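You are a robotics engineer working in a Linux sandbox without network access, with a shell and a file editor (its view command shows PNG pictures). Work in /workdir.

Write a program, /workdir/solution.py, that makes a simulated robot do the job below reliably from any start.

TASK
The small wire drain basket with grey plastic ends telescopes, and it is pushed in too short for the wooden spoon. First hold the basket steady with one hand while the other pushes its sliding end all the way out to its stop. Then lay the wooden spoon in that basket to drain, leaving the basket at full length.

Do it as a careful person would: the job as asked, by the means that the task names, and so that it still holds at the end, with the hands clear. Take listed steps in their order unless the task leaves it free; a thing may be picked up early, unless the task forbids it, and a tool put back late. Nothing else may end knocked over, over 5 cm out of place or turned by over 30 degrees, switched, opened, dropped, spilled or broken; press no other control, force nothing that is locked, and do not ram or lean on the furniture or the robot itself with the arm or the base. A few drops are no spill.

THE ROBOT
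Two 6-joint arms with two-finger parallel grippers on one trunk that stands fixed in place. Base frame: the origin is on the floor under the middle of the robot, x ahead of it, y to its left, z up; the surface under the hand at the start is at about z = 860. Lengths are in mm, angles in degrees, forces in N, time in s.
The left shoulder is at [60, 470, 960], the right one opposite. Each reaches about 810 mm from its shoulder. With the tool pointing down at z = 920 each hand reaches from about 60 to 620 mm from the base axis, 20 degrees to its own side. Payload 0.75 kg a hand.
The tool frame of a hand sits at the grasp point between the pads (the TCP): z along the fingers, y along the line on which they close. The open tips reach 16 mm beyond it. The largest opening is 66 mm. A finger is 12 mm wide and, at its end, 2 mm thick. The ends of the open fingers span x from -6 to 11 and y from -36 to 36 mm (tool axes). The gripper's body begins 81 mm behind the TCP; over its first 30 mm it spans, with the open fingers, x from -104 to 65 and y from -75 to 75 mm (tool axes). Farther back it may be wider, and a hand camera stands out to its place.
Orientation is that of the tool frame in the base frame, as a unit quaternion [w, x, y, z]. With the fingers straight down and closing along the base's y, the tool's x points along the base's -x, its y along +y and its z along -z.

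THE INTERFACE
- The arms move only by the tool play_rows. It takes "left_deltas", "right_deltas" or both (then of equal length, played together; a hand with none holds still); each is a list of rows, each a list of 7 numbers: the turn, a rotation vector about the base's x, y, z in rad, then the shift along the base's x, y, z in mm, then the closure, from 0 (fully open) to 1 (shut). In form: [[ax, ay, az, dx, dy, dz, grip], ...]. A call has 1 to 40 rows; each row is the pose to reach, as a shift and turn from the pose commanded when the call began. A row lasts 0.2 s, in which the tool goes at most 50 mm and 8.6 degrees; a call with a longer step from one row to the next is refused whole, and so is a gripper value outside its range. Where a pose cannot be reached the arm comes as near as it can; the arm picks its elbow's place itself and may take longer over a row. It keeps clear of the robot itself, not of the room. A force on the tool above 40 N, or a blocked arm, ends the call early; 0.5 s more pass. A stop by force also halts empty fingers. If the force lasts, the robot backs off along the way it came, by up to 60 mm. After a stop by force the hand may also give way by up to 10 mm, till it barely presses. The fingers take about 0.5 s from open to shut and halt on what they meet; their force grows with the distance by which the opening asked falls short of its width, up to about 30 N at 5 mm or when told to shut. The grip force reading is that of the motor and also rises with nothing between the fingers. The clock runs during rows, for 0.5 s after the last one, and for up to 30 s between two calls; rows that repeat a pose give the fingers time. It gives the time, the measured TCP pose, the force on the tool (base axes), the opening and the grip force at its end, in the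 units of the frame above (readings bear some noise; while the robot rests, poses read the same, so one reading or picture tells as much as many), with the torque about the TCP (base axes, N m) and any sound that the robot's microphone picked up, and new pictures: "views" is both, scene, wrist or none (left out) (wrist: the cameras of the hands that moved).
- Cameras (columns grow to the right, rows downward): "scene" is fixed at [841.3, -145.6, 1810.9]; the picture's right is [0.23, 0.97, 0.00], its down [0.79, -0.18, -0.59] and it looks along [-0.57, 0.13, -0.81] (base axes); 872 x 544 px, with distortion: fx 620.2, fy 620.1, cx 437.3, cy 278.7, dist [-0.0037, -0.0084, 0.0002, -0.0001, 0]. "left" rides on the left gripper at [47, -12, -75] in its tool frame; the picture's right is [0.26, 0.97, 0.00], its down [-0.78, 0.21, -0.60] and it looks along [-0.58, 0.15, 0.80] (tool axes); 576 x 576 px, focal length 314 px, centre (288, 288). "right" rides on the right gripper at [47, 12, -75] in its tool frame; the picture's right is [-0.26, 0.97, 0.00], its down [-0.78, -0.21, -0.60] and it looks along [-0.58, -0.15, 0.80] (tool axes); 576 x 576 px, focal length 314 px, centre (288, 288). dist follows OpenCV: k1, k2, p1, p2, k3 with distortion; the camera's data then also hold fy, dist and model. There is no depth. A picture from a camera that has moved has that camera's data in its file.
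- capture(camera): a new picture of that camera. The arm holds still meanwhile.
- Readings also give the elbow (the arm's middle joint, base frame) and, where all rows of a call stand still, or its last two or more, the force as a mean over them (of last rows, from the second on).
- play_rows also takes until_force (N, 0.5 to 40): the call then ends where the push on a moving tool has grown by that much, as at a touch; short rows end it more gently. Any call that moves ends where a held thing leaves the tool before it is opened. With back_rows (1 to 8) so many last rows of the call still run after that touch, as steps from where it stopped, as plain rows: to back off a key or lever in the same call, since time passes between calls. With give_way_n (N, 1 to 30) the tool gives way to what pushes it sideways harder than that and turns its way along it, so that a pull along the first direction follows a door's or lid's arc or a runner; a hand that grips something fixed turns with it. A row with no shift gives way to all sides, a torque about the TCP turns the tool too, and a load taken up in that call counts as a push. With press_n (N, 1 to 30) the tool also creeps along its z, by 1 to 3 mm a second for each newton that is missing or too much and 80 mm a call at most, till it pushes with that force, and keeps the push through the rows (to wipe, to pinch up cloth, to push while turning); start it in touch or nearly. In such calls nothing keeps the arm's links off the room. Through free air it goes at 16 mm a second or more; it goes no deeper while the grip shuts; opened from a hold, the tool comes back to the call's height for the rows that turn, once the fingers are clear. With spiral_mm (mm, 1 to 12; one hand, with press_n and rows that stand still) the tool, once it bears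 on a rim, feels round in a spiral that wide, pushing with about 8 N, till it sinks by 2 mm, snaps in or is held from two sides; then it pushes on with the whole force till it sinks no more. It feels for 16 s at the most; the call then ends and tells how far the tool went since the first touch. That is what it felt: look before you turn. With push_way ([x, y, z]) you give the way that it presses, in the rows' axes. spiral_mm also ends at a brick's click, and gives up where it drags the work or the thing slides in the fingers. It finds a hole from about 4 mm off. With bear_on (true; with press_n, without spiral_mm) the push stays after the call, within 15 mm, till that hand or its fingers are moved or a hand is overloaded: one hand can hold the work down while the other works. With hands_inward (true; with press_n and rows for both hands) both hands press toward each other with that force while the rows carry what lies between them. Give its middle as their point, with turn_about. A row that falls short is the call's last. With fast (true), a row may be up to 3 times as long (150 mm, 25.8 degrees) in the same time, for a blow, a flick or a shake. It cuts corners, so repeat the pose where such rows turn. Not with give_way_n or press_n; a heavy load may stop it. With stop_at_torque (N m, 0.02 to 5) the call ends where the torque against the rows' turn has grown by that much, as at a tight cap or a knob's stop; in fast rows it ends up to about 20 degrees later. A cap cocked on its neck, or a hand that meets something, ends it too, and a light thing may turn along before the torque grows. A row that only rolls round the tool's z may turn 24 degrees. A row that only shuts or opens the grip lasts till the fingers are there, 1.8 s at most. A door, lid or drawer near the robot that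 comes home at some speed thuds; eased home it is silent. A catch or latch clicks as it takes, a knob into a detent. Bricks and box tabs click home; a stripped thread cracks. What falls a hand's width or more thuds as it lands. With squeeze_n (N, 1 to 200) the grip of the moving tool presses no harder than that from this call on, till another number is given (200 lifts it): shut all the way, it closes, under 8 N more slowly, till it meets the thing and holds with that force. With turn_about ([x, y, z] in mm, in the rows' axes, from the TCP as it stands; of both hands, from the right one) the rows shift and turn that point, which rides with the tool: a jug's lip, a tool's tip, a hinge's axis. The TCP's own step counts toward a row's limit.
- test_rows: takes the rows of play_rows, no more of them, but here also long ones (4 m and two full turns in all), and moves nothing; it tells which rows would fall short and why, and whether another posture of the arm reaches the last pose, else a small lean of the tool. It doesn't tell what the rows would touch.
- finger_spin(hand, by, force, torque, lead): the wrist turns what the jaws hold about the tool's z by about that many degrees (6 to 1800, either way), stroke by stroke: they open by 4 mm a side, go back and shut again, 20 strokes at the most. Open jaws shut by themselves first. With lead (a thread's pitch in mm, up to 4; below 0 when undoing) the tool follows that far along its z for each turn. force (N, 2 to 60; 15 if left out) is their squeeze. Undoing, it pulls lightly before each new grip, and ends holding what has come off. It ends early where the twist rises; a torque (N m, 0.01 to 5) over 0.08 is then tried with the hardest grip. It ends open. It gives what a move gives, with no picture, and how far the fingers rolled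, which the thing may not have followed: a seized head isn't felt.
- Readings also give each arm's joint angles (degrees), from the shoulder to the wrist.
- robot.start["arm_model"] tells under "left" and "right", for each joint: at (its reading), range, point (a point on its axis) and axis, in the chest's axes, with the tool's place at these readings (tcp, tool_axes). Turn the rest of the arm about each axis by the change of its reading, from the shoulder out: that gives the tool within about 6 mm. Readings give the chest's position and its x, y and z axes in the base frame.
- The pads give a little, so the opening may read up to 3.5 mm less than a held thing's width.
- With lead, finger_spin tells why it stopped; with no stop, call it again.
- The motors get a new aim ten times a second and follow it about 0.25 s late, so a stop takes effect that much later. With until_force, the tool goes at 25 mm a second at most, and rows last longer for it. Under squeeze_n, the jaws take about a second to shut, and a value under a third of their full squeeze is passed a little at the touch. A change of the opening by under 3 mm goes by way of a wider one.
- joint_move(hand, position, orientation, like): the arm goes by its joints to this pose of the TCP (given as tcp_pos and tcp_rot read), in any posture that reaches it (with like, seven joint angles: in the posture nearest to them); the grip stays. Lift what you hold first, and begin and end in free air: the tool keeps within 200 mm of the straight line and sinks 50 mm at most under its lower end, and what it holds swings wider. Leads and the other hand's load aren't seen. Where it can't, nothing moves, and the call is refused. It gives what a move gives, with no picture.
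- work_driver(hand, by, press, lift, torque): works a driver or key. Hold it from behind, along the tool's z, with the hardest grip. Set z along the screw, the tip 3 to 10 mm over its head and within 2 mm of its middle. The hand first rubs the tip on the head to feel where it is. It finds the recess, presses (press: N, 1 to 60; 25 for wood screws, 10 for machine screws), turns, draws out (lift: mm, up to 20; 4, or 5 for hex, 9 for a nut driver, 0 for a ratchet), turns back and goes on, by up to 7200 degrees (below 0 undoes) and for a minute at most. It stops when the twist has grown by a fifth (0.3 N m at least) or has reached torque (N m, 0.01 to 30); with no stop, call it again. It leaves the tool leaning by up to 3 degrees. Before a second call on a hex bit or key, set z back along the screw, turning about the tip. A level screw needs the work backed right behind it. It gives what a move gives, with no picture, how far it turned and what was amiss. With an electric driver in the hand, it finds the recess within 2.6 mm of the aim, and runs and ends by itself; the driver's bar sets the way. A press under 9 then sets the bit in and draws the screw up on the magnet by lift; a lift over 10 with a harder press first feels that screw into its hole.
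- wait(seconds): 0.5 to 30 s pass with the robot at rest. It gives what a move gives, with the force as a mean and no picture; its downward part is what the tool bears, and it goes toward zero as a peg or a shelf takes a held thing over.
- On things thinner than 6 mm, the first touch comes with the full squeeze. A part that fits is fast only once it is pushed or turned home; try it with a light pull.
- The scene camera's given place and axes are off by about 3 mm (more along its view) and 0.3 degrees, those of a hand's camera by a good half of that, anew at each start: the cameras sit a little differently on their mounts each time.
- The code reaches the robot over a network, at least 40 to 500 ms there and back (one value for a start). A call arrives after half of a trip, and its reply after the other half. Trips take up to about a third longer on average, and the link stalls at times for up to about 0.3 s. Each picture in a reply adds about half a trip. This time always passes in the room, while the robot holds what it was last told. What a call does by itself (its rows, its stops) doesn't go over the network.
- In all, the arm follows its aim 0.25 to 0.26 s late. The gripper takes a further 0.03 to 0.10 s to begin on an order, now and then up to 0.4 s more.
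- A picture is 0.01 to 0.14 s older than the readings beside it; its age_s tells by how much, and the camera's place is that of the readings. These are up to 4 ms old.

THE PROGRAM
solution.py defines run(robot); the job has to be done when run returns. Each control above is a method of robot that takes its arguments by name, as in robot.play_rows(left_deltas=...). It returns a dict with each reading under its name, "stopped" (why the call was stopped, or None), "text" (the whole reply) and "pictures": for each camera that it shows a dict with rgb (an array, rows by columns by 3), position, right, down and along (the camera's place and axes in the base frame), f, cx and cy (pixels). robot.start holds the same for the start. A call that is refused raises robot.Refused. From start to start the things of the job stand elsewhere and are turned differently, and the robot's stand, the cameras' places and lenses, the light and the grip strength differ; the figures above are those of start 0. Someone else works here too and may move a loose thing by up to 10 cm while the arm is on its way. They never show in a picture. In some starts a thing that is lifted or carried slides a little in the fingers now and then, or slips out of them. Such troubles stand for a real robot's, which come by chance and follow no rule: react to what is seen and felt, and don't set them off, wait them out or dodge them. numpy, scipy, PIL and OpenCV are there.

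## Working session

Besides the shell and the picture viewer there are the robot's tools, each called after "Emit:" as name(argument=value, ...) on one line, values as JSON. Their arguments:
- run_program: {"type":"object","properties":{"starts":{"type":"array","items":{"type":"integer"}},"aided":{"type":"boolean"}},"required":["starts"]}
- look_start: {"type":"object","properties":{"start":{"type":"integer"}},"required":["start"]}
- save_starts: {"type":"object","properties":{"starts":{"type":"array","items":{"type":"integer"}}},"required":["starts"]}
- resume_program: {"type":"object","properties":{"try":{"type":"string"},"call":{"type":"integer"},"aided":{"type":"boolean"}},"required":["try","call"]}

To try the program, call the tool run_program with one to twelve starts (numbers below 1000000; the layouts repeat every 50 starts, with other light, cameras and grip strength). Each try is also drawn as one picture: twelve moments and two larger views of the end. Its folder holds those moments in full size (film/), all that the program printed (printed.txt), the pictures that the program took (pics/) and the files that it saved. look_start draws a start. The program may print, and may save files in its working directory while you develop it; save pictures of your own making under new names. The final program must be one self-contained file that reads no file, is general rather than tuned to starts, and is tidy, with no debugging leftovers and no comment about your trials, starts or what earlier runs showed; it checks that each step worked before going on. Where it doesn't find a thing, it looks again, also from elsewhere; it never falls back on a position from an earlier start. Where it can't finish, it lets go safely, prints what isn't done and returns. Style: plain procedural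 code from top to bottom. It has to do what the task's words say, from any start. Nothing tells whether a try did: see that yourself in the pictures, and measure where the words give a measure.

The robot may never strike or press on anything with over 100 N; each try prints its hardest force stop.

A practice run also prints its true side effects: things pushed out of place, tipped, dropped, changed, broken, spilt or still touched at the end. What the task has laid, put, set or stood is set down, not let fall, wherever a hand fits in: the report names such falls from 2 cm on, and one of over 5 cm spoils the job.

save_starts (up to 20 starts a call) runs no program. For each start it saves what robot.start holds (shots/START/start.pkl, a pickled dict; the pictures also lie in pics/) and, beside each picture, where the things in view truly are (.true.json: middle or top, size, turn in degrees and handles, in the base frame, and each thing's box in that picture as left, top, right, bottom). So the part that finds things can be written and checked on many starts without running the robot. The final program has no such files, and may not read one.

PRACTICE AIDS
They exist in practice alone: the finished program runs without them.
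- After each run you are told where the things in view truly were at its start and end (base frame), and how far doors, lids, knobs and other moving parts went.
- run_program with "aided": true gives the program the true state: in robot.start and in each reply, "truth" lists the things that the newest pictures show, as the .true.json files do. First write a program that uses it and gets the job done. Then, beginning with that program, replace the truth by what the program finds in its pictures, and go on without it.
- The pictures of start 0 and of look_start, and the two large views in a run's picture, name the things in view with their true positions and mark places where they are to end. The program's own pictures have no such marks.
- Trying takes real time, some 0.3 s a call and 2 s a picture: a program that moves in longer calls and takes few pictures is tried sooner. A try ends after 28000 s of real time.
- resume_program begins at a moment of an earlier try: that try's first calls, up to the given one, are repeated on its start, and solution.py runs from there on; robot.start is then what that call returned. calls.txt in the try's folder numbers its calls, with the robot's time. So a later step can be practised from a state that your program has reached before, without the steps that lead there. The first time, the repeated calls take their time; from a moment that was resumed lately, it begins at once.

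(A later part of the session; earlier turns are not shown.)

```bash
cd /workdir && cat src/f_job.py
```

```text
# ---------------------------------------------------------------- looking and approaching

def withdraw(rig, hand):
    """Draw a hand back along its fingers, open it and park it."""
    for _ in range(4):
        tool = tool_pose(rig, hand)
        if tool[2, 3] < TABLE + 120:
            slide_to(rig, hand, backed_off(tool, TABLE + 135 - tool[2, 3]), 12)
    if rig["closure"][hand] > 0:
        set_opening(rig, hand, OPEN_WIDTH)
    for _ in range(2):
        if miss(rig, hand, rig["parking"][hand]) > 25:
            travel(rig, hand, rig["parking"][hand])


def view_from_above(rig, point):
    """A hand camera's view from over a point of the counter, or None where no arm can give one."""
    plan = lookout(rig, point)
    if plan is None:
        return None
    travel(rig, plan["hand"], plan["tool"])
    view = look(rig, plan["hand"])
    withdraw(rig, plan["hand"])
    return view


def views_of_counter(rig, points):
    """The scene camera's view and then, while more are asked for, a hand camera's from over each of some points."""
    yield look(rig, "scene")
    for point in points:
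        view = view_from_above(rig, point)
        if view is not None:
            yield view


def find_basket(rig, last):
    """The basket's place and slide, or None. The last place only tells which end is which."""
    for view in views_of_counter(rig, ([450, 150], [450, -100], [300, 50])):
        for slides in ([0.0] if last is None else [last[3]], [0.0, 55.0, TRAVEL]):
            place, match = search_basket(view, slides, last)
            note('find_basket', place, match)
            if match > LEAST_MATCH:
                return np.r_[place[:3], np.clip(place[3], 0, TRAVEL), 0, 0, 0]
    return None


def find_spoon(rig, basket):
    """The spoon's place, on the counter or in the basket, or None."""
    place, match = None, 0.0
    for view in views_of_counter(rig, (middle_of(basket), [300, -150], [300, 150])):
        found = search_spoon(view)
        note('find_spoon', *found)
        if found[1] > match:
            place, match = found
        if match > SURE_MATCH:
            break
    if match < LEAST_MATCH:
        return None
    return np.r_[place[:3], 0, FLOOR * lies_in(place, basket), 0, 0]


def locate(view, shape_of, place, free_slide=False):
    """Where a hand camera's view shows a thing that is expected at a place, or None.

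    A faint match, as of a thing that is mostly hidden, counts only where it bears out the expected place.
    """
    if view is None:
        return None
    found, match = best_fit(view, shape_of, [place], free_slide)
    note('locate', 'h', shape_of.__name__, found, match)
    if match < GOOD_MATCH or np.linalg.norm((found - place)[:2]) > 20:
        nearby = guesses(view, shape_of, place, 130, np.arange(-40, 41, 5.0), 4)
        found, match = best_fit(view, shape_of, [place, *nearby], free_slide)
        note('  again', found, match)
    return found if match > (FAINT_MATCH if np.linalg.norm((found - place)[:2]) < 12 else LEAST_MATCH) else None


def measured_again(rig, basket):
    """The basket's place with the slide that a hand camera shows from above."""
    seen = locate(view_from_above(rig, middle_of(basket)), basket_shape, basket, free_slide=True)
    return basket if seen is None else np.r_[basket[:3], np.clip(seen[3], 0, TRAVEL), basket[4:]]


def survey(rig, basket):
    """Look down on the counter beyond the sliding end. Gives points of the things that stand there."""
    view = view_from_above(rig, apply(level_frame(basket), [[SLIDING_EDGE + TRAVEL / 2, 0, 0]])[0])
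    seen = locate(view, basket_shape, basket)
    points = np.zeros((0, 3)) if seen is None else apply(level_frame(basket), things_beyond(view, seen))
    return points[points[:, 0] > CLEAR_FRONT]


def approach(rig, hand, shape_of, place, stations, follow=False):
    """Take a hand to some poses in a thing's frame, looking for the thing at each and centring on it.

    Gives the thing's place as this hand sees it. Gives None where it is lost, or where it has
    been moved, unless the hand is to follow it.
    """
    planned, stations = place, list(stations)
    for _ in range(len(stations) + 3):
        if not travel(rig, hand, target(place, stations[0])):
            return None
        place = locate(look(rig, hand), shape_of, place)
        if place is None:
            return None
        if not follow and (abs(wrap(place[2] - planned[2])) > 15 or np.linalg.norm((place - planned)[:2]) > 45):
            return None
        error = miss(rig, hand, target(place, stations[0]))
        if len(stations) == 1 and error < 22:
            return place if error < 7 or settle_at(rig, hand, target(place, stations[0]), 5.0) else None
        if len(stations) > 1 and error < 30:
            stations.pop(0)
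    return None


def touch_down(rig, hand, goal):
    """Lower a hand in small steps over a pose until it is held up by what lies below, then ease its push."""
    settle_at(rig, hand, shifted(goal, [0, 0, 16]), step=8)
    stalls = 0
    for _ in range(14):
        height = tool_pose(rig, hand)[2, 3] - goal[2, 3]
        stopped = slide_to(rig, hand, shifted(goal, [0, 0, height - 4]), 3)
        note('  touch', (tool_pose(rig, hand) - goal)[:3, 3], rig["reading"][hand + "_force"])
        stalls = stalls + 1 if tool_pose(rig, hand)[2, 3] - goal[2, 3] > height - 1.8 else 0
        if stopped and height < 20:
            return True
        if stalls > (height > 8):
            send(rig, hand, np.eye(4), [shifted(np.eye(4), [0, 0, 2 + 4 * stalls])])
            return True
    return False


# ---------------------------------------------------------------- extending the basket

def take_hold(rig, plan, basket):
    """Grip the rim of the fixed end and slide the basket to its spot, if that is elsewhere. True where that worked."""
    hand, grip = plan["holder"], plan["grip"]
    place = approach(rig, hand, basket_shape, basket, [backed_off(grip, height) for height in (FIRST_LOOK, 65, 38)])
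    if place is None or not settle_at(rig, hand, target(place, grip), step=8):
        return False
    set_opening(rig, hand, 0, squeeze_n=25)
    note('held', opening(rig, hand))
    if not 18 < opening(rig, hand) < 54:
        return False
    if plan["spot"] is basket:
        return True
    move = level_frame(plan["spot"]) @ np.linalg.inv(level_frame(basket))
    shift = (move @ level_frame(basket) @ grip - level_frame(basket) @ grip)[:3, 3]
    tool = tool_pose(rig, hand)
    return settle_at(rig, hand, pose(tool[:3, 3] + shift, move[:3, :3] @ tool[:3, :3]), step=4)


def push_out(rig, plan, place):
    """Push the sliding end from inside till the hands stop moving apart. True where they did so at the full length.

    The surest sign of the stop is that the holding hand is dragged along. A stop on force is
    the weakest, since the joints' friction can set it off.
    """
    holder, hand = plan["holder"], OTHER[plan["holder"]]
    along, touch, held = level_frame(place)[:3, 0], target(place, plan["touch"]), tool_pose(rig, holder)
    way = TRAVEL - place[3]

    def advance(which, start):
        return (tool_pose(rig, which) - start)[:3, 3] @ along

    for share in (0.4, 1.0):
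        slide_to(rig, hand, shifted(touch, share * (way - 10) * along), 6)
    stalls, at_stop = 0, False
    for _ in range(16):
        pushed, dragged = advance(hand, touch), advance(holder, held)
        stopped = slide_to(rig, hand, shifted(touch, (pushed + 6) * along), 3)
        spread, drag = advance(hand, touch) - advance(holder, held), advance(holder, held) - dragged
        note('  push', spread - way, spread - (pushed - dragged), advance(holder, held))
        if spread > pushed - dragged + 2.5:
            stalls = 0
        else:
            stalls += 2 if drag > 1.5 and way > 30 else 0.5 if stopped else 1
        at_stop = stalls >= 1.5 and spread > way - 14
        if at_stop or stalls >= 4 or spread > way + 30:
            break
    slide_to(rig, hand, shifted(tool_pose(rig, hand), [0, 0, 8] - 20 * along), 6)
    note('  backed', advance(holder, held))
    return at_stop


def extend_basket(rig, plan, basket):
    """Hold the basket with one hand while the other pushes its end out, or only shift it where that is the plan.

    Gives True where the stop was felt, False where the push ended short and None where it didn't begin.
    """
    note('extend', plan['holder'], plan['cost'], plan.get('width', 'sh'), (plan['spot'] - basket)[:3])
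    holder, hand, at_stop = plan["holder"], OTHER[plan["holder"]], None
    if not take_hold(rig, plan, basket):
        rig["failed"][holder].append((level_frame(basket) @ plan["grip"], FAILURE_COST))
    elif "touch" in plan:
        before = shifted(plan["touch"], [-RUN_UP, 0, 0])
        place = approach(rig, hand, basket_shape, plan["spot"], [backed_off(before, height) for height in (FIRST_LOOK, 65)])
        if place is not None:
            set_opening(rig, hand, plan["width"])
            if settle_at(rig, hand, target(place, before), step=8):
                at_stop = push_out(rig, plan, place)
        if not at_stop:
            rig["failed"][hand].append((level_frame(plan["spot"]) @ plan["touch"], FAILURE_COST))
    withdraw(rig, hand)
    set_opening(rig, holder, OPEN_WIDTH)
    withdraw(rig, holder)
    return at_stop


# ---------------------------------------------------------------- moving the spoon

def holds_spoon(rig, hand):
    return SPOON_WIDTHS[0] < opening(rig, hand) < SPOON_WIDTHS[1]


def grip_spoon(rig, plan, spoon):
    """Set the fingertips down on both sides of the handle and shut them. True where they have it.

    In the basket the tips may sink between the rods and shut on those, and are then raised a little.
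    """
    hand, grip = plan["hand"], plan["grip"]
    set_opening(rig, hand, PICK_WIDTH, squeeze_n=200)
    place = approach(rig, hand, spoon_shape, spoon, [backed_off(grip, height) for height in (FIRST_LOOK, HOVER, 40)])
    if place is None or not touch_down(rig, hand, target(place, grip)):
        return False
    set_opening(rig, hand, 0)
    for _ in range(3):
        if opening(rig, hand) > SPOON_WIDTHS[1]:
            note('rods', opening(rig, hand))
            set_opening(rig, hand, PICK_WIDTH)
            slide_to(rig, hand, shifted(tool_pose(rig, hand), [0, 0, 5]), 3)
            set_opening(rig, hand, 0)
    note('gripped', opening(rig, hand))
    return holds_spoon(rig, hand)


def carry(rig, hand, goal):
    """Lift the spoon over the basket's rim and carry it to a pose, turning it on the first half of the way."""
    arm, height = rig["arm"][hand], TABLE + CARRY + TIP + 25
    if tool_pose(rig, hand)[2, 3] < TABLE + 90:
        slide_to(rig, hand, shifted(tool_pose(rig, hand), [0, 0, HOVER + 10]), 10)
    for _ in range(3):
        if not holds_spoon(rig, hand):
            return False
        start = tool_pose(rig, hand)
        halfway = pose((start + goal)[:3, 3] / 2, goal[:3, :3])
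        if not play(rig, hand, joint_path(arm, [start, *(raised(arm, tool, height) for tool in (start, halfway, goal)), goal])):
            return settle_at(rig, hand, goal, 5.0) and holds_spoon(rig, hand)
    return False


def lay_in_basket(rig, plan, basket):
    """Lower the held spoon until it rests on the basket's floor. True where it does."""
    hand, local = plan["hand"], plan["bed"] @ plan["grip"]
    stations = [shifted(local, [0, 0, height]) for height in (CARRY - FLOOR, 50)]
    if not carry(rig, hand, target(basket, stations[0])):
        return False
    place = approach(rig, hand, basket_shape, basket, stations, follow=True)
    return place is not None and holds_spoon(rig, hand) and touch_down(rig, hand, target(place, local)) and holds_spoon(rig, hand)


def lay_on_counter(rig, hand, tool):
    return carry(rig, hand, shifted(tool, [0, 0, 60])) and touch_down(rig, hand, tool)


def move_spoon(rig, plan, spoon, basket):
    """Take the spoon to its bed or its spot. True where it was set down there.

    It is lifted away from the counter's edge where there is room, in case it slips. If it is
    still held when a step fails, it is laid back where it was.
    """
    hand, laid, blame = plan["hand"], False, FAILURE_COST
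    note('move', hand, plan['cost'], 'bed' in plan, plan['grip'][:3, 3], plan['grip'][:3, 2], plan.get('bed', plan.get('spot'))[:3, 3])
    if grip_spoon(rig, plan, spoon):
        picked_at = tool_pose(rig, hand)
        inward = np.clip(outside_basket(basket, apply(level_frame(spoon), spoon_points())) - 35, 0, 20)
        slide_to(rig, hand, shifted(picked_at, [inward, 0, HOVER + 10]), 10)
        note('lifted', opening(rig, hand))
        laid = lay_in_basket(rig, plan, basket) if "bed" in plan else lay_on_counter(rig, hand, plan["spot"] @ plan["grip"])
        if not holds_spoon(rig, hand):
            blame = SLIP_COST
        elif not laid:
            lay_on_counter(rig, hand, picked_at)
    if not laid:
        rig["failed"][hand].append((level_frame(spoon) @ plan["grip"], blame))
    set_opening(rig, hand, RELEASE_WIDTH)
    note('released', laid)
    withdraw(rig, hand)
    return laid


# ---------------------------------------------------------------- the job

def work_at_length(rig, basket, spoon, home, blocked):
    """Clear the sliding end's way and extend the basket. Gives whether anything could be planned, and what the push felt."""
    lying = np.zeros((0, 3))
    if spoon is not None and not lies_in(spoon, basket):
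        lying = apply(level_frame(spoon), spoon_points())
    if basket[3] < FULL and outside_basket(extended(basket), lying) < 12:
        plan = plan_laying(rig, spoon, basket)
        if plan is not None:
            move_spoon(rig, plan, spoon, basket)
            return True, None
    obstacles = np.r_[survey(rig, basket), lying]
    if blocked:
        obstacles = np.r_[obstacles, apply(level_frame(basket), [[SLIDING_EDGE + basket[3], v, 0] for v in (-60, 0, 60)])]
    note('room', float(outside_basket(extended(basket), obstacles)))
    plan = plan_extension(rig, basket, home, obstacles)
    if plan is None:
        return False, None
    note('room then', float(outside_basket(extended(plan['spot']), obstacles)))
    return True, extend_basket(rig, plan, basket)


def do_job(rig):
    """Look, do the next step that is due, and look again. Gives what is left undone and why, or None."""
    basket = home = at_stop = None
    stops_felt, laid = 0, False
    due = both_steps = "extending the basket and laying the spoon in it"
    for hand in HANDS:
        withdraw(rig, hand)
    for _ in range(ROUNDS):
        basket = find_basket(rig, basket)
        if basket is None:
            return f"{due}. The basket was not found."
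        home = basket if home is None else home
        if stops_felt and basket[3] < FULL:
            basket = measured_again(rig, basket)
        if stops_felt and basket[3] >= FULL - 2 * (stops_felt - 1):
            due, basket = "laying the spoon in the basket", extended(basket)
        else:
            due = both_steps
        spoon = find_spoon(rig, basket)
        if due == both_steps:
            planned, at_stop = work_at_length(rig, basket, spoon, home, at_stop is not None and basket[3] < FULL)
            if not planned:
                return f"{due}. The basket is out of reach."
            if at_stop:
                stops_felt, basket = stops_felt + 1, extended(basket)
        elif spoon is None:
            return f"{due}. The spoon was not found."
        elif laid and lies_in(spoon, basket):
            return None
        else:
            plan = plan_laying(rig, spoon, basket)
            if plan is None:
                return f"{due}. The spoon lies where neither hand can take it."
            laid = move_spoon(rig, plan, spoon, basket) and "bed" in plan
    return f"{due}. All attempts are used up."


def run(robot):
    arms = {hand: arm_geometry(robot.start, hand) for hand in HANDS}
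    eye = np.array(robot.start["pictures"]["scene"]["position"])
    rig = {"robot": robot, "reading": robot.start, "arm": arms, "parking": {hand: parking_pose(arms[hand], eye) for hand in HANDS},
           "senses": {hand: np.ones(6) for hand in HANDS}, "closure": {hand: 0.0 for hand in HANDS},
           "failed": {hand: [] for hand in HANDS}}
    undone = do_job(rig)
    print("Done." if undone is None else "Not done: " + undone)
```

```bash
cd /workdir && cat src/d_plan.py
```

```text
# ---------------------------------------------------------------- the arms and what they must keep clear of

def arm_geometry(start, hand):
    model = start["arm_model"][hand]
    shoulder, elbow, wrist = (np.array(model["point"][k]) for k in (1, 3, 5))
    return {"shoulder": shoulder + start["chest position"], "upper": np.linalg.norm(elbow - shoulder),
            "fore": np.linalg.norm(wrist - elbow), "hand": np.linalg.norm(np.array(model["tcp"]) - wrist)}


def joints_for(arm, tool):
    """Waist, upper arm's lean, elbow's bend and three wrist angles. The bend is 0 out of reach."""
    wrist = tool[..., :3, 3] - arm["hand"] * tool[..., :3, 2] - arm["shoulder"]
    upper, fore = arm["upper"], arm["fore"]
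    waist = np.degrees(np.arctan2(wrist[..., 1], wrist[..., 0]))
    bend = np.arccos(np.clip(((wrist ** 2).sum(-1) - upper ** 2 - fore ** 2) / (2 * upper * fore), -1, 1))
    lean = (np.arctan2(np.hypot(wrist[..., 0], wrist[..., 1]), wrist[..., 2])
            - np.arctan2(fore * np.sin(bend), upper + fore * np.cos(bend)))
    rest = np.swapaxes(turn("z", waist) @ turn("y", np.degrees(lean + bend)), -1, -2) @ tool[..., :3, :3]
    angles = (lean, bend, np.arctan2(rest[..., 1, 2], rest[..., 0, 2]), np.arccos(np.clip(rest[..., 2, 2], -1, 1)),
              np.arctan2(rest[..., 2, 1], -rest[..., 2, 0]))
    return np.stack([waist, *np.degrees(angles)], -1)


def links_for(arm, joints):
    """Elbow and tool pose for some joint angles."""
    waist, lean, bend, roll, pitch, spin = np.moveaxis(joints, -1, 0)
    elbow = arm["shoulder"] + arm["upper"] * (turn("z", waist) @ turn("y", lean))[..., 2]
    forearm = turn("z", waist) @ turn("y", lean + bend)
    axes = forearm @ turn("z", roll) @ turn("y", pitch) @ turn("z", spin)
    return elbow, pose(elbow + arm["fore"] * forearm[..., 2] + arm["hand"] * axes[..., 2], axes)


def shortfall(value, good, bad):
    """A cost that is 0 at a good value, rises to 1 near a bad one and is prohibitive beyond."""
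    share = np.maximum((value - good) / (bad - good), 0)
    return share ** 2 + 100 * (share >= 1)


def cheapest(plans):
    return min((plan for plan in plans if plan is not None and plan["cost"] < 100), key=lambda plan: plan["cost"], default=None)


def strain(arm, tool):
    """The cost of the posture for a tool pose: high near a joint's limit or a straight arm.

    The elbow's friction reads as a force on the tool, the more so the nearer the elbow is to
    the line from shoulder to tool, until it sets off the stop on force.
    """
    joints = joints_for(arm, tool)
    _, lean, bend, roll, pitch, spin = np.moveaxis(joints, -1, 0)
    elbow, reach = links_for(arm, joints)[0] - arm["shoulder"], tool[..., :3, 3] - arm["shoulder"]
    lever = np.linalg.norm(np.cross(elbow, reach), axis=-1) / np.linalg.norm(reach, axis=-1)
    return (5 * shortfall(lever, 210, 120) + shortfall(bend, 36, 18) + shortfall(bend, 135, 155) + shortfall(lean, 68, 78)
            + shortfall(np.abs(roll), 90, 140) + shortfall(pitch, 112, 122) + shortfall(pitch, 30, 12)
            + shortfall(np.abs(spin), 140, 165))


def shunned(rig, hand, tools):
    """The cost of tool poses that resemble those of attempts which failed."""
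    cost = np.zeros(tools.shape[:-2])
    for tool, blame in rig["failed"][hand]:
        near = np.linalg.norm((tools - tool)[..., :3, 3], axis=-1) < 60
        cost += blame * (near & ((tools * tool)[..., :3, :3].sum((-1, -2)) > 2.9))
    return cost


def body_points():
    """Points over the gripper's rail, its two cameras and the wrist, in the tool frame."""
    boxes = (((-30, 25), (-76, 76), (-118, -78)), ((25, 66), (-22, 22), (-85, -65)),
             ((-108, -30), (-25, 25), (-135, -88)), ((-35, 35), (-35, 35), (-235, -118)))
    ticks = [[np.linspace(a, b, int(np.ceil((b - a) / step)) + 1) for a, b in box] for box, step in zip(boxes, (20, 22, 26, 40))]
    return np.array([point for axes in ticks for point in itertools.product(*axes)])


def finger_points(width):
    rings = np.array([finger_corners(width, side).reshape(4, 4, 3) for side in (-1, 1)])
    return np.concatenate([(rings[:, :-1] + k * np.diff(rings, axis=1)).reshape(-1, 3) for k in (0, 0.25, 0.5, 0.75)])


def basket_gap(points, slide):
    """The least distance from points in the basket's frame to its ends, sides and floor, or the counter."""
    far = SLIDING_EDGE + slide
    boxes = (((FIXED_EDGE, 0, 0), (FIXED_WALL, HALF_WIDTH, RIM)), ((SLIDING_WALL + slide, 0, 0), (far, HALF_WIDTH, RIM)),
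             ((FIXED_EDGE, 79, 0), (far, HALF_WIDTH, RIM - 4)), ((FIXED_EDGE, 0, 0), (far, HALF_WIDTH, FLOOR)))
    folded = np.stack([points[..., 0], np.abs(points[..., 1]), points[..., 2]], -1)
    gaps = [np.linalg.norm(folded - np.clip(folded, low, high), axis=-1) for low, high in boxes]
    return np.min([*gaps, points[..., 2]], axis=(0, -1))


def outside_basket(basket, points):
    """How far the nearest of some points lies outside the basket's outline, seen from above."""
    u, v, _ = np.moveaxis(apply(np.linalg.inv(level_frame(basket)), points), -1, 0)
    return np.max([FIXED_EDGE - u, u - SLIDING_EDGE - basket[3], np.abs(v) - HALF_WIDTH], axis=0).min(-1, initial=1000)


def extended(basket):
    return np.r_[basket[:3], TRAVEL, basket[4:]]


def middle_of(basket):
    return apply(level_frame(basket), [[(FIXED_WALL + SLIDING_WALL + basket[3]) / 2, 0, 0]])[0]


def lies_in(spoon, basket):
    """Whether the spoon's middle is between the basket's walls."""
    return bool(outside_basket(basket, level_frame(spoon)[None, :3, 3]) < -10)


def overhang(rig, frame, points):
    """How far points reach out of the space between the robot and the basket, where other things stand."""
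    corners = apply(frame, [[u, v, 0] for u in (FIXED_EDGE, SLIDING_EDGE + TRAVEL) for v in (-HALF_WIDTH, HALF_WIDTH)])[:, :2]
    front = [rig["arm"][hand]["shoulder"][:2] + [ahead, 0] for hand in HANDS for ahead in (-200, 330)]
    hull = cv2.convexHull(np.float32([*corners, *front]))[:, 0].astype(float)
    edges = np.roll(hull, -1, 0) - hull
    normals = np.c_[edges[:, 1], -edges[:, 0]] / np.linalg.norm(edges, axis=1)[:, None]
    outside = (points[..., :2] @ normals.T - (normals * hull).sum(1)).max(-1)
    return np.minimum(outside, TABLE + 240 - points[..., 2]).max(-1)


def arm_points(arm, tool):
    """Points over a whole arm, and the thickness round each."""
    elbow, _ = links_for(arm, joints_for(arm, tool))
    wrist = tool[:3, 3] - arm["hand"] * tool[:3, 2]
    links = np.r_[np.linspace(arm["shoulder"], elbow, 8), np.linspace(elbow, wrist, 10)]
    hand = apply(tool, np.r_[body_points()[::2], finger_corners(OPEN_WIDTH, 1), finger_corners(OPEN_WIDTH, -1)])
    return np.r_[links, hand], np.r_[np.full(len(links), 45.0), np.full(len(hand), 4.0)]


def arms_gap(rig, tools):
    (a, thick_a), (b, thick_b) = (arm_points(rig["arm"][hand], tools[hand]) for hand in HANDS)
    return (np.linalg.norm(a[:, None] - b[None], axis=-1) - thick_a[:, None] - thick_b).min()


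def parking_pose(arm, eye):
    """A raised pose on the arm's own side in which it hides the least of the counter from the scene camera."""
    sights = np.array(list(itertools.product(range(180, 621, 40), range(-340, 461, 40), [TABLE]))) - eye
    sights /= np.linalg.norm(sights, axis=1)[:, None]
    plans = []
    for swing, reach in itertools.product((0, 20, 40, 60, 80), (240, 200, 160)):
        heading = turn("z", swing * np.sign(arm["shoulder"][1]))
        tool = pose(arm["shoulder"] + heading @ [reach, 0, 170], heading @ DOWN)
        points, thickness = arm_points(arm, tool)
        across = np.linalg.norm(np.cross(sights[:, None], points - eye), axis=-1)
        plans.append({"cost": (across < thickness + 15).any(1).mean() + 0.001 * len(plans), "tool": tool})
    return cheapest(plans)["tool"]


def lookout(rig, point):
    """A hand and a pose from which its camera looks down on a point of the counter from well above all things."""
    ticks = np.arange(-180, 181, 30)
    x, y, lean, spin = np.array(list(itertools.product(ticks, ticks, (0, 15, 30, 45), range(-135, 136, 15)))).T
    tips = np.stack([point[0] + x, point[1] + y, np.full(len(x), TABLE + 265)], -1)
    plans = []
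    for hand in HANDS:
        outward = tips - rig["arm"][hand]["shoulder"]
        heading = np.degrees(np.arctan2(outward[:, 1], outward[:, 0]))
        tools = pose(tips, turn("z", heading) @ turn("y", -lean) @ turn("z", spin) @ DOWN)
        sight = np.r_[point[:2], TABLE] - apply(tools, [CAMERA_PLACE])[:, 0]
        sight /= np.linalg.norm(sight, axis=1)[:, None]
        costs = (strain(rig["arm"][hand], tools) + 40 * (1 + sight[:, 2]) + (spin / 135) ** 2
                 + 40 * (1 - (sight * (tools[:, :3, :3] @ CLEAR_SIGHT)).sum(1)))
        plans.append({"cost": costs.min(), "hand": hand, "tool": tools[costs.argmin()]})
    return cheapest(plans)


# ---------------------------------------------------------------- planning the two hands at the basket

def end_approaches(forward_leans, spins):
    """Ways to stand over an end of the basket: offset across it, two leans and the tool's axes."""
    v, side, forward, spin = np.array(list(itertools.product(
        (-60, -30, 0, 30, 60), np.arange(-56, 57, 8), forward_leans, spins))).T
    return v, side, forward, turn("y", -forward) @ turn("x", side) @ turn("z", spin) @ DOWN


def backed_off(tool, height):
    """The pose drawn back along the fingers until it is this much higher."""
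    return shifted(tool, height * tool[..., :3, 2] / tool[..., 2:3, 2])


def stations_cost(rig, hand, frame, stations):
    """The cost of reach and clearance over some (tool pose in the basket's frame, slide) pairs."""
    costs = []
    for local, slide in stations:
        tool = frame @ local
        reach = strain(rig["arm"][hand], tool)
        cost, some = reach.copy(), reach < 100
        cost[some] += shortfall(basket_gap(apply(local[some], body_points()), slide), 25, 6)
        cost[some] += (np.maximum(overhang(rig, frame, apply(tool[some], body_points()[::2])) + 15, 0) / 35) ** 2
        costs.append(cost)
    return np.max(costs, axis=0)


def first_look_cost(rig, hand, tools):
    """The cost of standing high over some poses for a first look. Falling short there does little harm."""
    return np.minimum(strain(rig["arm"][hand], backed_off(tools, FIRST_LOOK)), 2) / 2


def view_cost(local):
    """The cost of a hand camera that looks along the counter rather than down on it."""
    return 1.5 * (1 + (local[..., :3, :3] @ CAMERA_AXIS)[..., 2]) ** 2


def hold_options(rig, hand, frame, spot_frame, slide):
    """Grips on the rim of the fixed end, best first, in the basket's frame. They must also serve at the spot's frame."""
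    v, side, forward, axes = end_approaches(np.arange(-32, 41, 8), (-90, 90))
    rim = np.stack([np.full(len(v), (FIXED_WALL + FIXED_EDGE) / 2), v, np.full(len(v), RIM)], -1)
    grips = pose(rim + 10 * axes[..., 2], axes)
    stations = ((grips, slide), (backed_off(grips, HOVER), slide))
    cost = np.maximum(stations_cost(rig, hand, frame, stations), stations_cost(rig, hand, spot_frame, stations))
    cost += (side / 45) ** 2 + ((forward - 10) / 24) ** 2 + 0.4 * (v / 60) ** 2 + view_cost(grips)
    cost += 0.5 * (axes[:, 1, 0] * v < 0) + shunned(rig, hand, frame @ grips) + first_look_cost(rig, hand, frame @ grips)
    return [(cost[i], grips[i]) for i in np.argsort(cost)[:60] if cost[i] < 100]


def push_options(rig, hand, frame, slide):
    """Ways to set fingers against the inside of the sliding end, best first: cost, pose and opening.

    Shut fingers push where there is room. An open hand astride the rim pushes with its inner
    finger where the end moves toward the arm, and two fingertips do it at the edge of the reach.
    """
    ways = ((0, (-90, 90), np.arange(-8, 57, 8), 45, 16, 0.0),
            (OPEN_WIDTH, (-90, 90), np.arange(-32, 17, 8), 52, 0, 0.4),
            (26, (0, 180), np.arange(24, 65, 8), 56, 30, 0.5))
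    options = []
    for width, spins, leans, tip_height, liked, extra in ways:
        v, side, forward, axes = end_approaches(leans, spins)
        fingers = finger_points(width) @ np.swapaxes(axes, -1, -2)
        pushing = np.ones(fingers.shape[:2], bool)
        if width == OPEN_WIDTH:
            pushing = np.outer(axes[:, 0, 1], finger_points(width)[:, 1]) < 0
        height = tip_height - np.where(pushing, fingers[..., 2], 99).min(1)
        pushing &= fingers[..., 2] + height[:, None] < RIM + 3
        lead = np.where(pushing, fingers[..., 0], -99).max(1)
        touches = pose(np.stack([SLIDING_WALL + slide - lead, v, height], -1), axes)
        before = shifted(touches, [-RUN_UP, 0, 0])
        after = shifted(touches, [TRAVEL - slide + 10, 0, 0])
        cost = stations_cost(rig, hand, frame, ((before, slide), (backed_off(before, HOVER), slide), (after, TRAVEL + 10)))
        cost += extra + (side / 50) ** 2 + ((forward - liked) / 32) ** 2 + 0.8 * (v / 60) ** 2 + view_cost(touches)
        across = np.where(fingers[..., 2] + height[:, None] < RIM, np.abs(fingers[..., 1] + v[:, None]), 0).max(1)
        cost += shortfall(across, 55, 72) + shortfall(fingers[..., 2].min(1) + height, 30, 14)
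        cost += shunned(rig, hand, frame @ touches) + first_look_cost(rig, hand, frame @ before)
        options += [(cost[i], touches[i], width) for i in np.flatnonzero(cost < 100)]
    return sorted(options, key=lambda option: option[0])[:60]


def plan_hands(rig, basket, spot):
    """Choose the holding hand, its grip and the other hand's push for a basket that is first set at a spot."""
    slide, frame = basket[3], level_frame(spot)
    pairs = []
    for holder in HANDS:
        pushes = push_options(rig, OTHER[holder], frame, slide)
        holds = hold_options(rig, holder, level_frame(basket), frame, slide) if pushes else []
        pairs += [(a + b, holder, grip, touch, width) for (a, grip), (b, touch, width) in itertools.product(holds, pushes)]
    best = {"cost": 100}
    for cost, holder, grip, touch, width in sorted(pairs, key=lambda pair: pair[0])[:400]:
        if cost >= best["cost"]:
            break
        before = shifted(touch, [-RUN_UP, 0, 0])
        stations = (before, backed_off(before, HOVER), shifted(touch, [TRAVEL - slide, 0, 0]))
        gap = min(arms_gap(rig, {holder: frame @ grip, OTHER[holder]: frame @ tool}) for tool in stations)
        cost += 2 * shortfall(gap, 70, 25)
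        if cost < best["cost"]:
            best = {"cost": cost, "holder": holder, "grip": grip, "touch": touch, "width": width, "spot": spot}
    return best


def basket_spots(basket, home):
    """Where the basket may stand to be extended, each with the cost of getting it there.

    That is where it is, or a little aside, nearer or turned from its home, the place where it was first seen.
    """
    spots = [(0.0, basket)]
    for x, y, yaw in itertools.product((0, -12, -24, -36), range(-36, 37, 12), range(-21, 22, 7)):
        spot = np.r_[home[:3] + [x, y, yaw], basket[3:]]
        shift = middle_of(np.r_[spot[:3], home[3:]]) - middle_of(home)
        if max(np.hypot(x, y), np.linalg.norm(shift)) <= LEEWAY:
            spots.append((1 + np.linalg.norm((spot - basket)[:2]) / 30 + abs(wrap(spot[2] - basket[2])) / 14, spot))
    return spots


def plan_shift(rig, basket, spot):
    """Choose a hand and a grip with which to slide the basket to a spot where the other hand can then hold it."""
    after = 2 + plan_hands(rig, spot, spot)["cost"]
    return cheapest({"cost": cost + after, "holder": hand, "grip": grip, "spot": spot} for hand in HANDS
                    for cost, grip in hold_options(rig, hand, level_frame(basket), level_frame(spot), basket[3])[:1])


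def plan_extension(rig, basket, home, obstacles):
    """Choose a spot where the full length has room and is in reach, and the work of the hands there, or None."""
    ranked = []
    for cost, spot in basket_spots(basket, home):
        cost += min((max(16 - outside_basket(extended(spot), obstacles), 0) / 8) ** 2, 60)
        ends = apply(level_frame(spot), [[FIXED_WALL, 0, RIM], [SLIDING_WALL + TRAVEL, 0, 0]])
        reaches = [np.linalg.norm(ends - [rig["arm"][hand]["shoulder"], rig["arm"][OTHER[hand]]["shoulder"]], axis=1) for hand in HANDS]
        ranked.append((cost + ((np.maximum(np.array(reaches) - [720, 600], 0) / [30, 55]) ** 2).sum(1).min(), cost, spot))
    best = None
    for count, (rough, cost, spot) in enumerate(sorted(ranked, key=lambda entry: entry[0])[:60]):
        if best is not None and (count > 7 or rough + 1 > best["cost"]):
            break
        plan = plan_hands(rig, basket, spot)
        if plan["cost"] > 5 and spot is not basket:
            plan = cheapest([plan, plan_shift(rig, basket, spot)]) or plan
        best = cheapest([best, {**plan, "cost": plan["cost"] + cost}])
    return best
```

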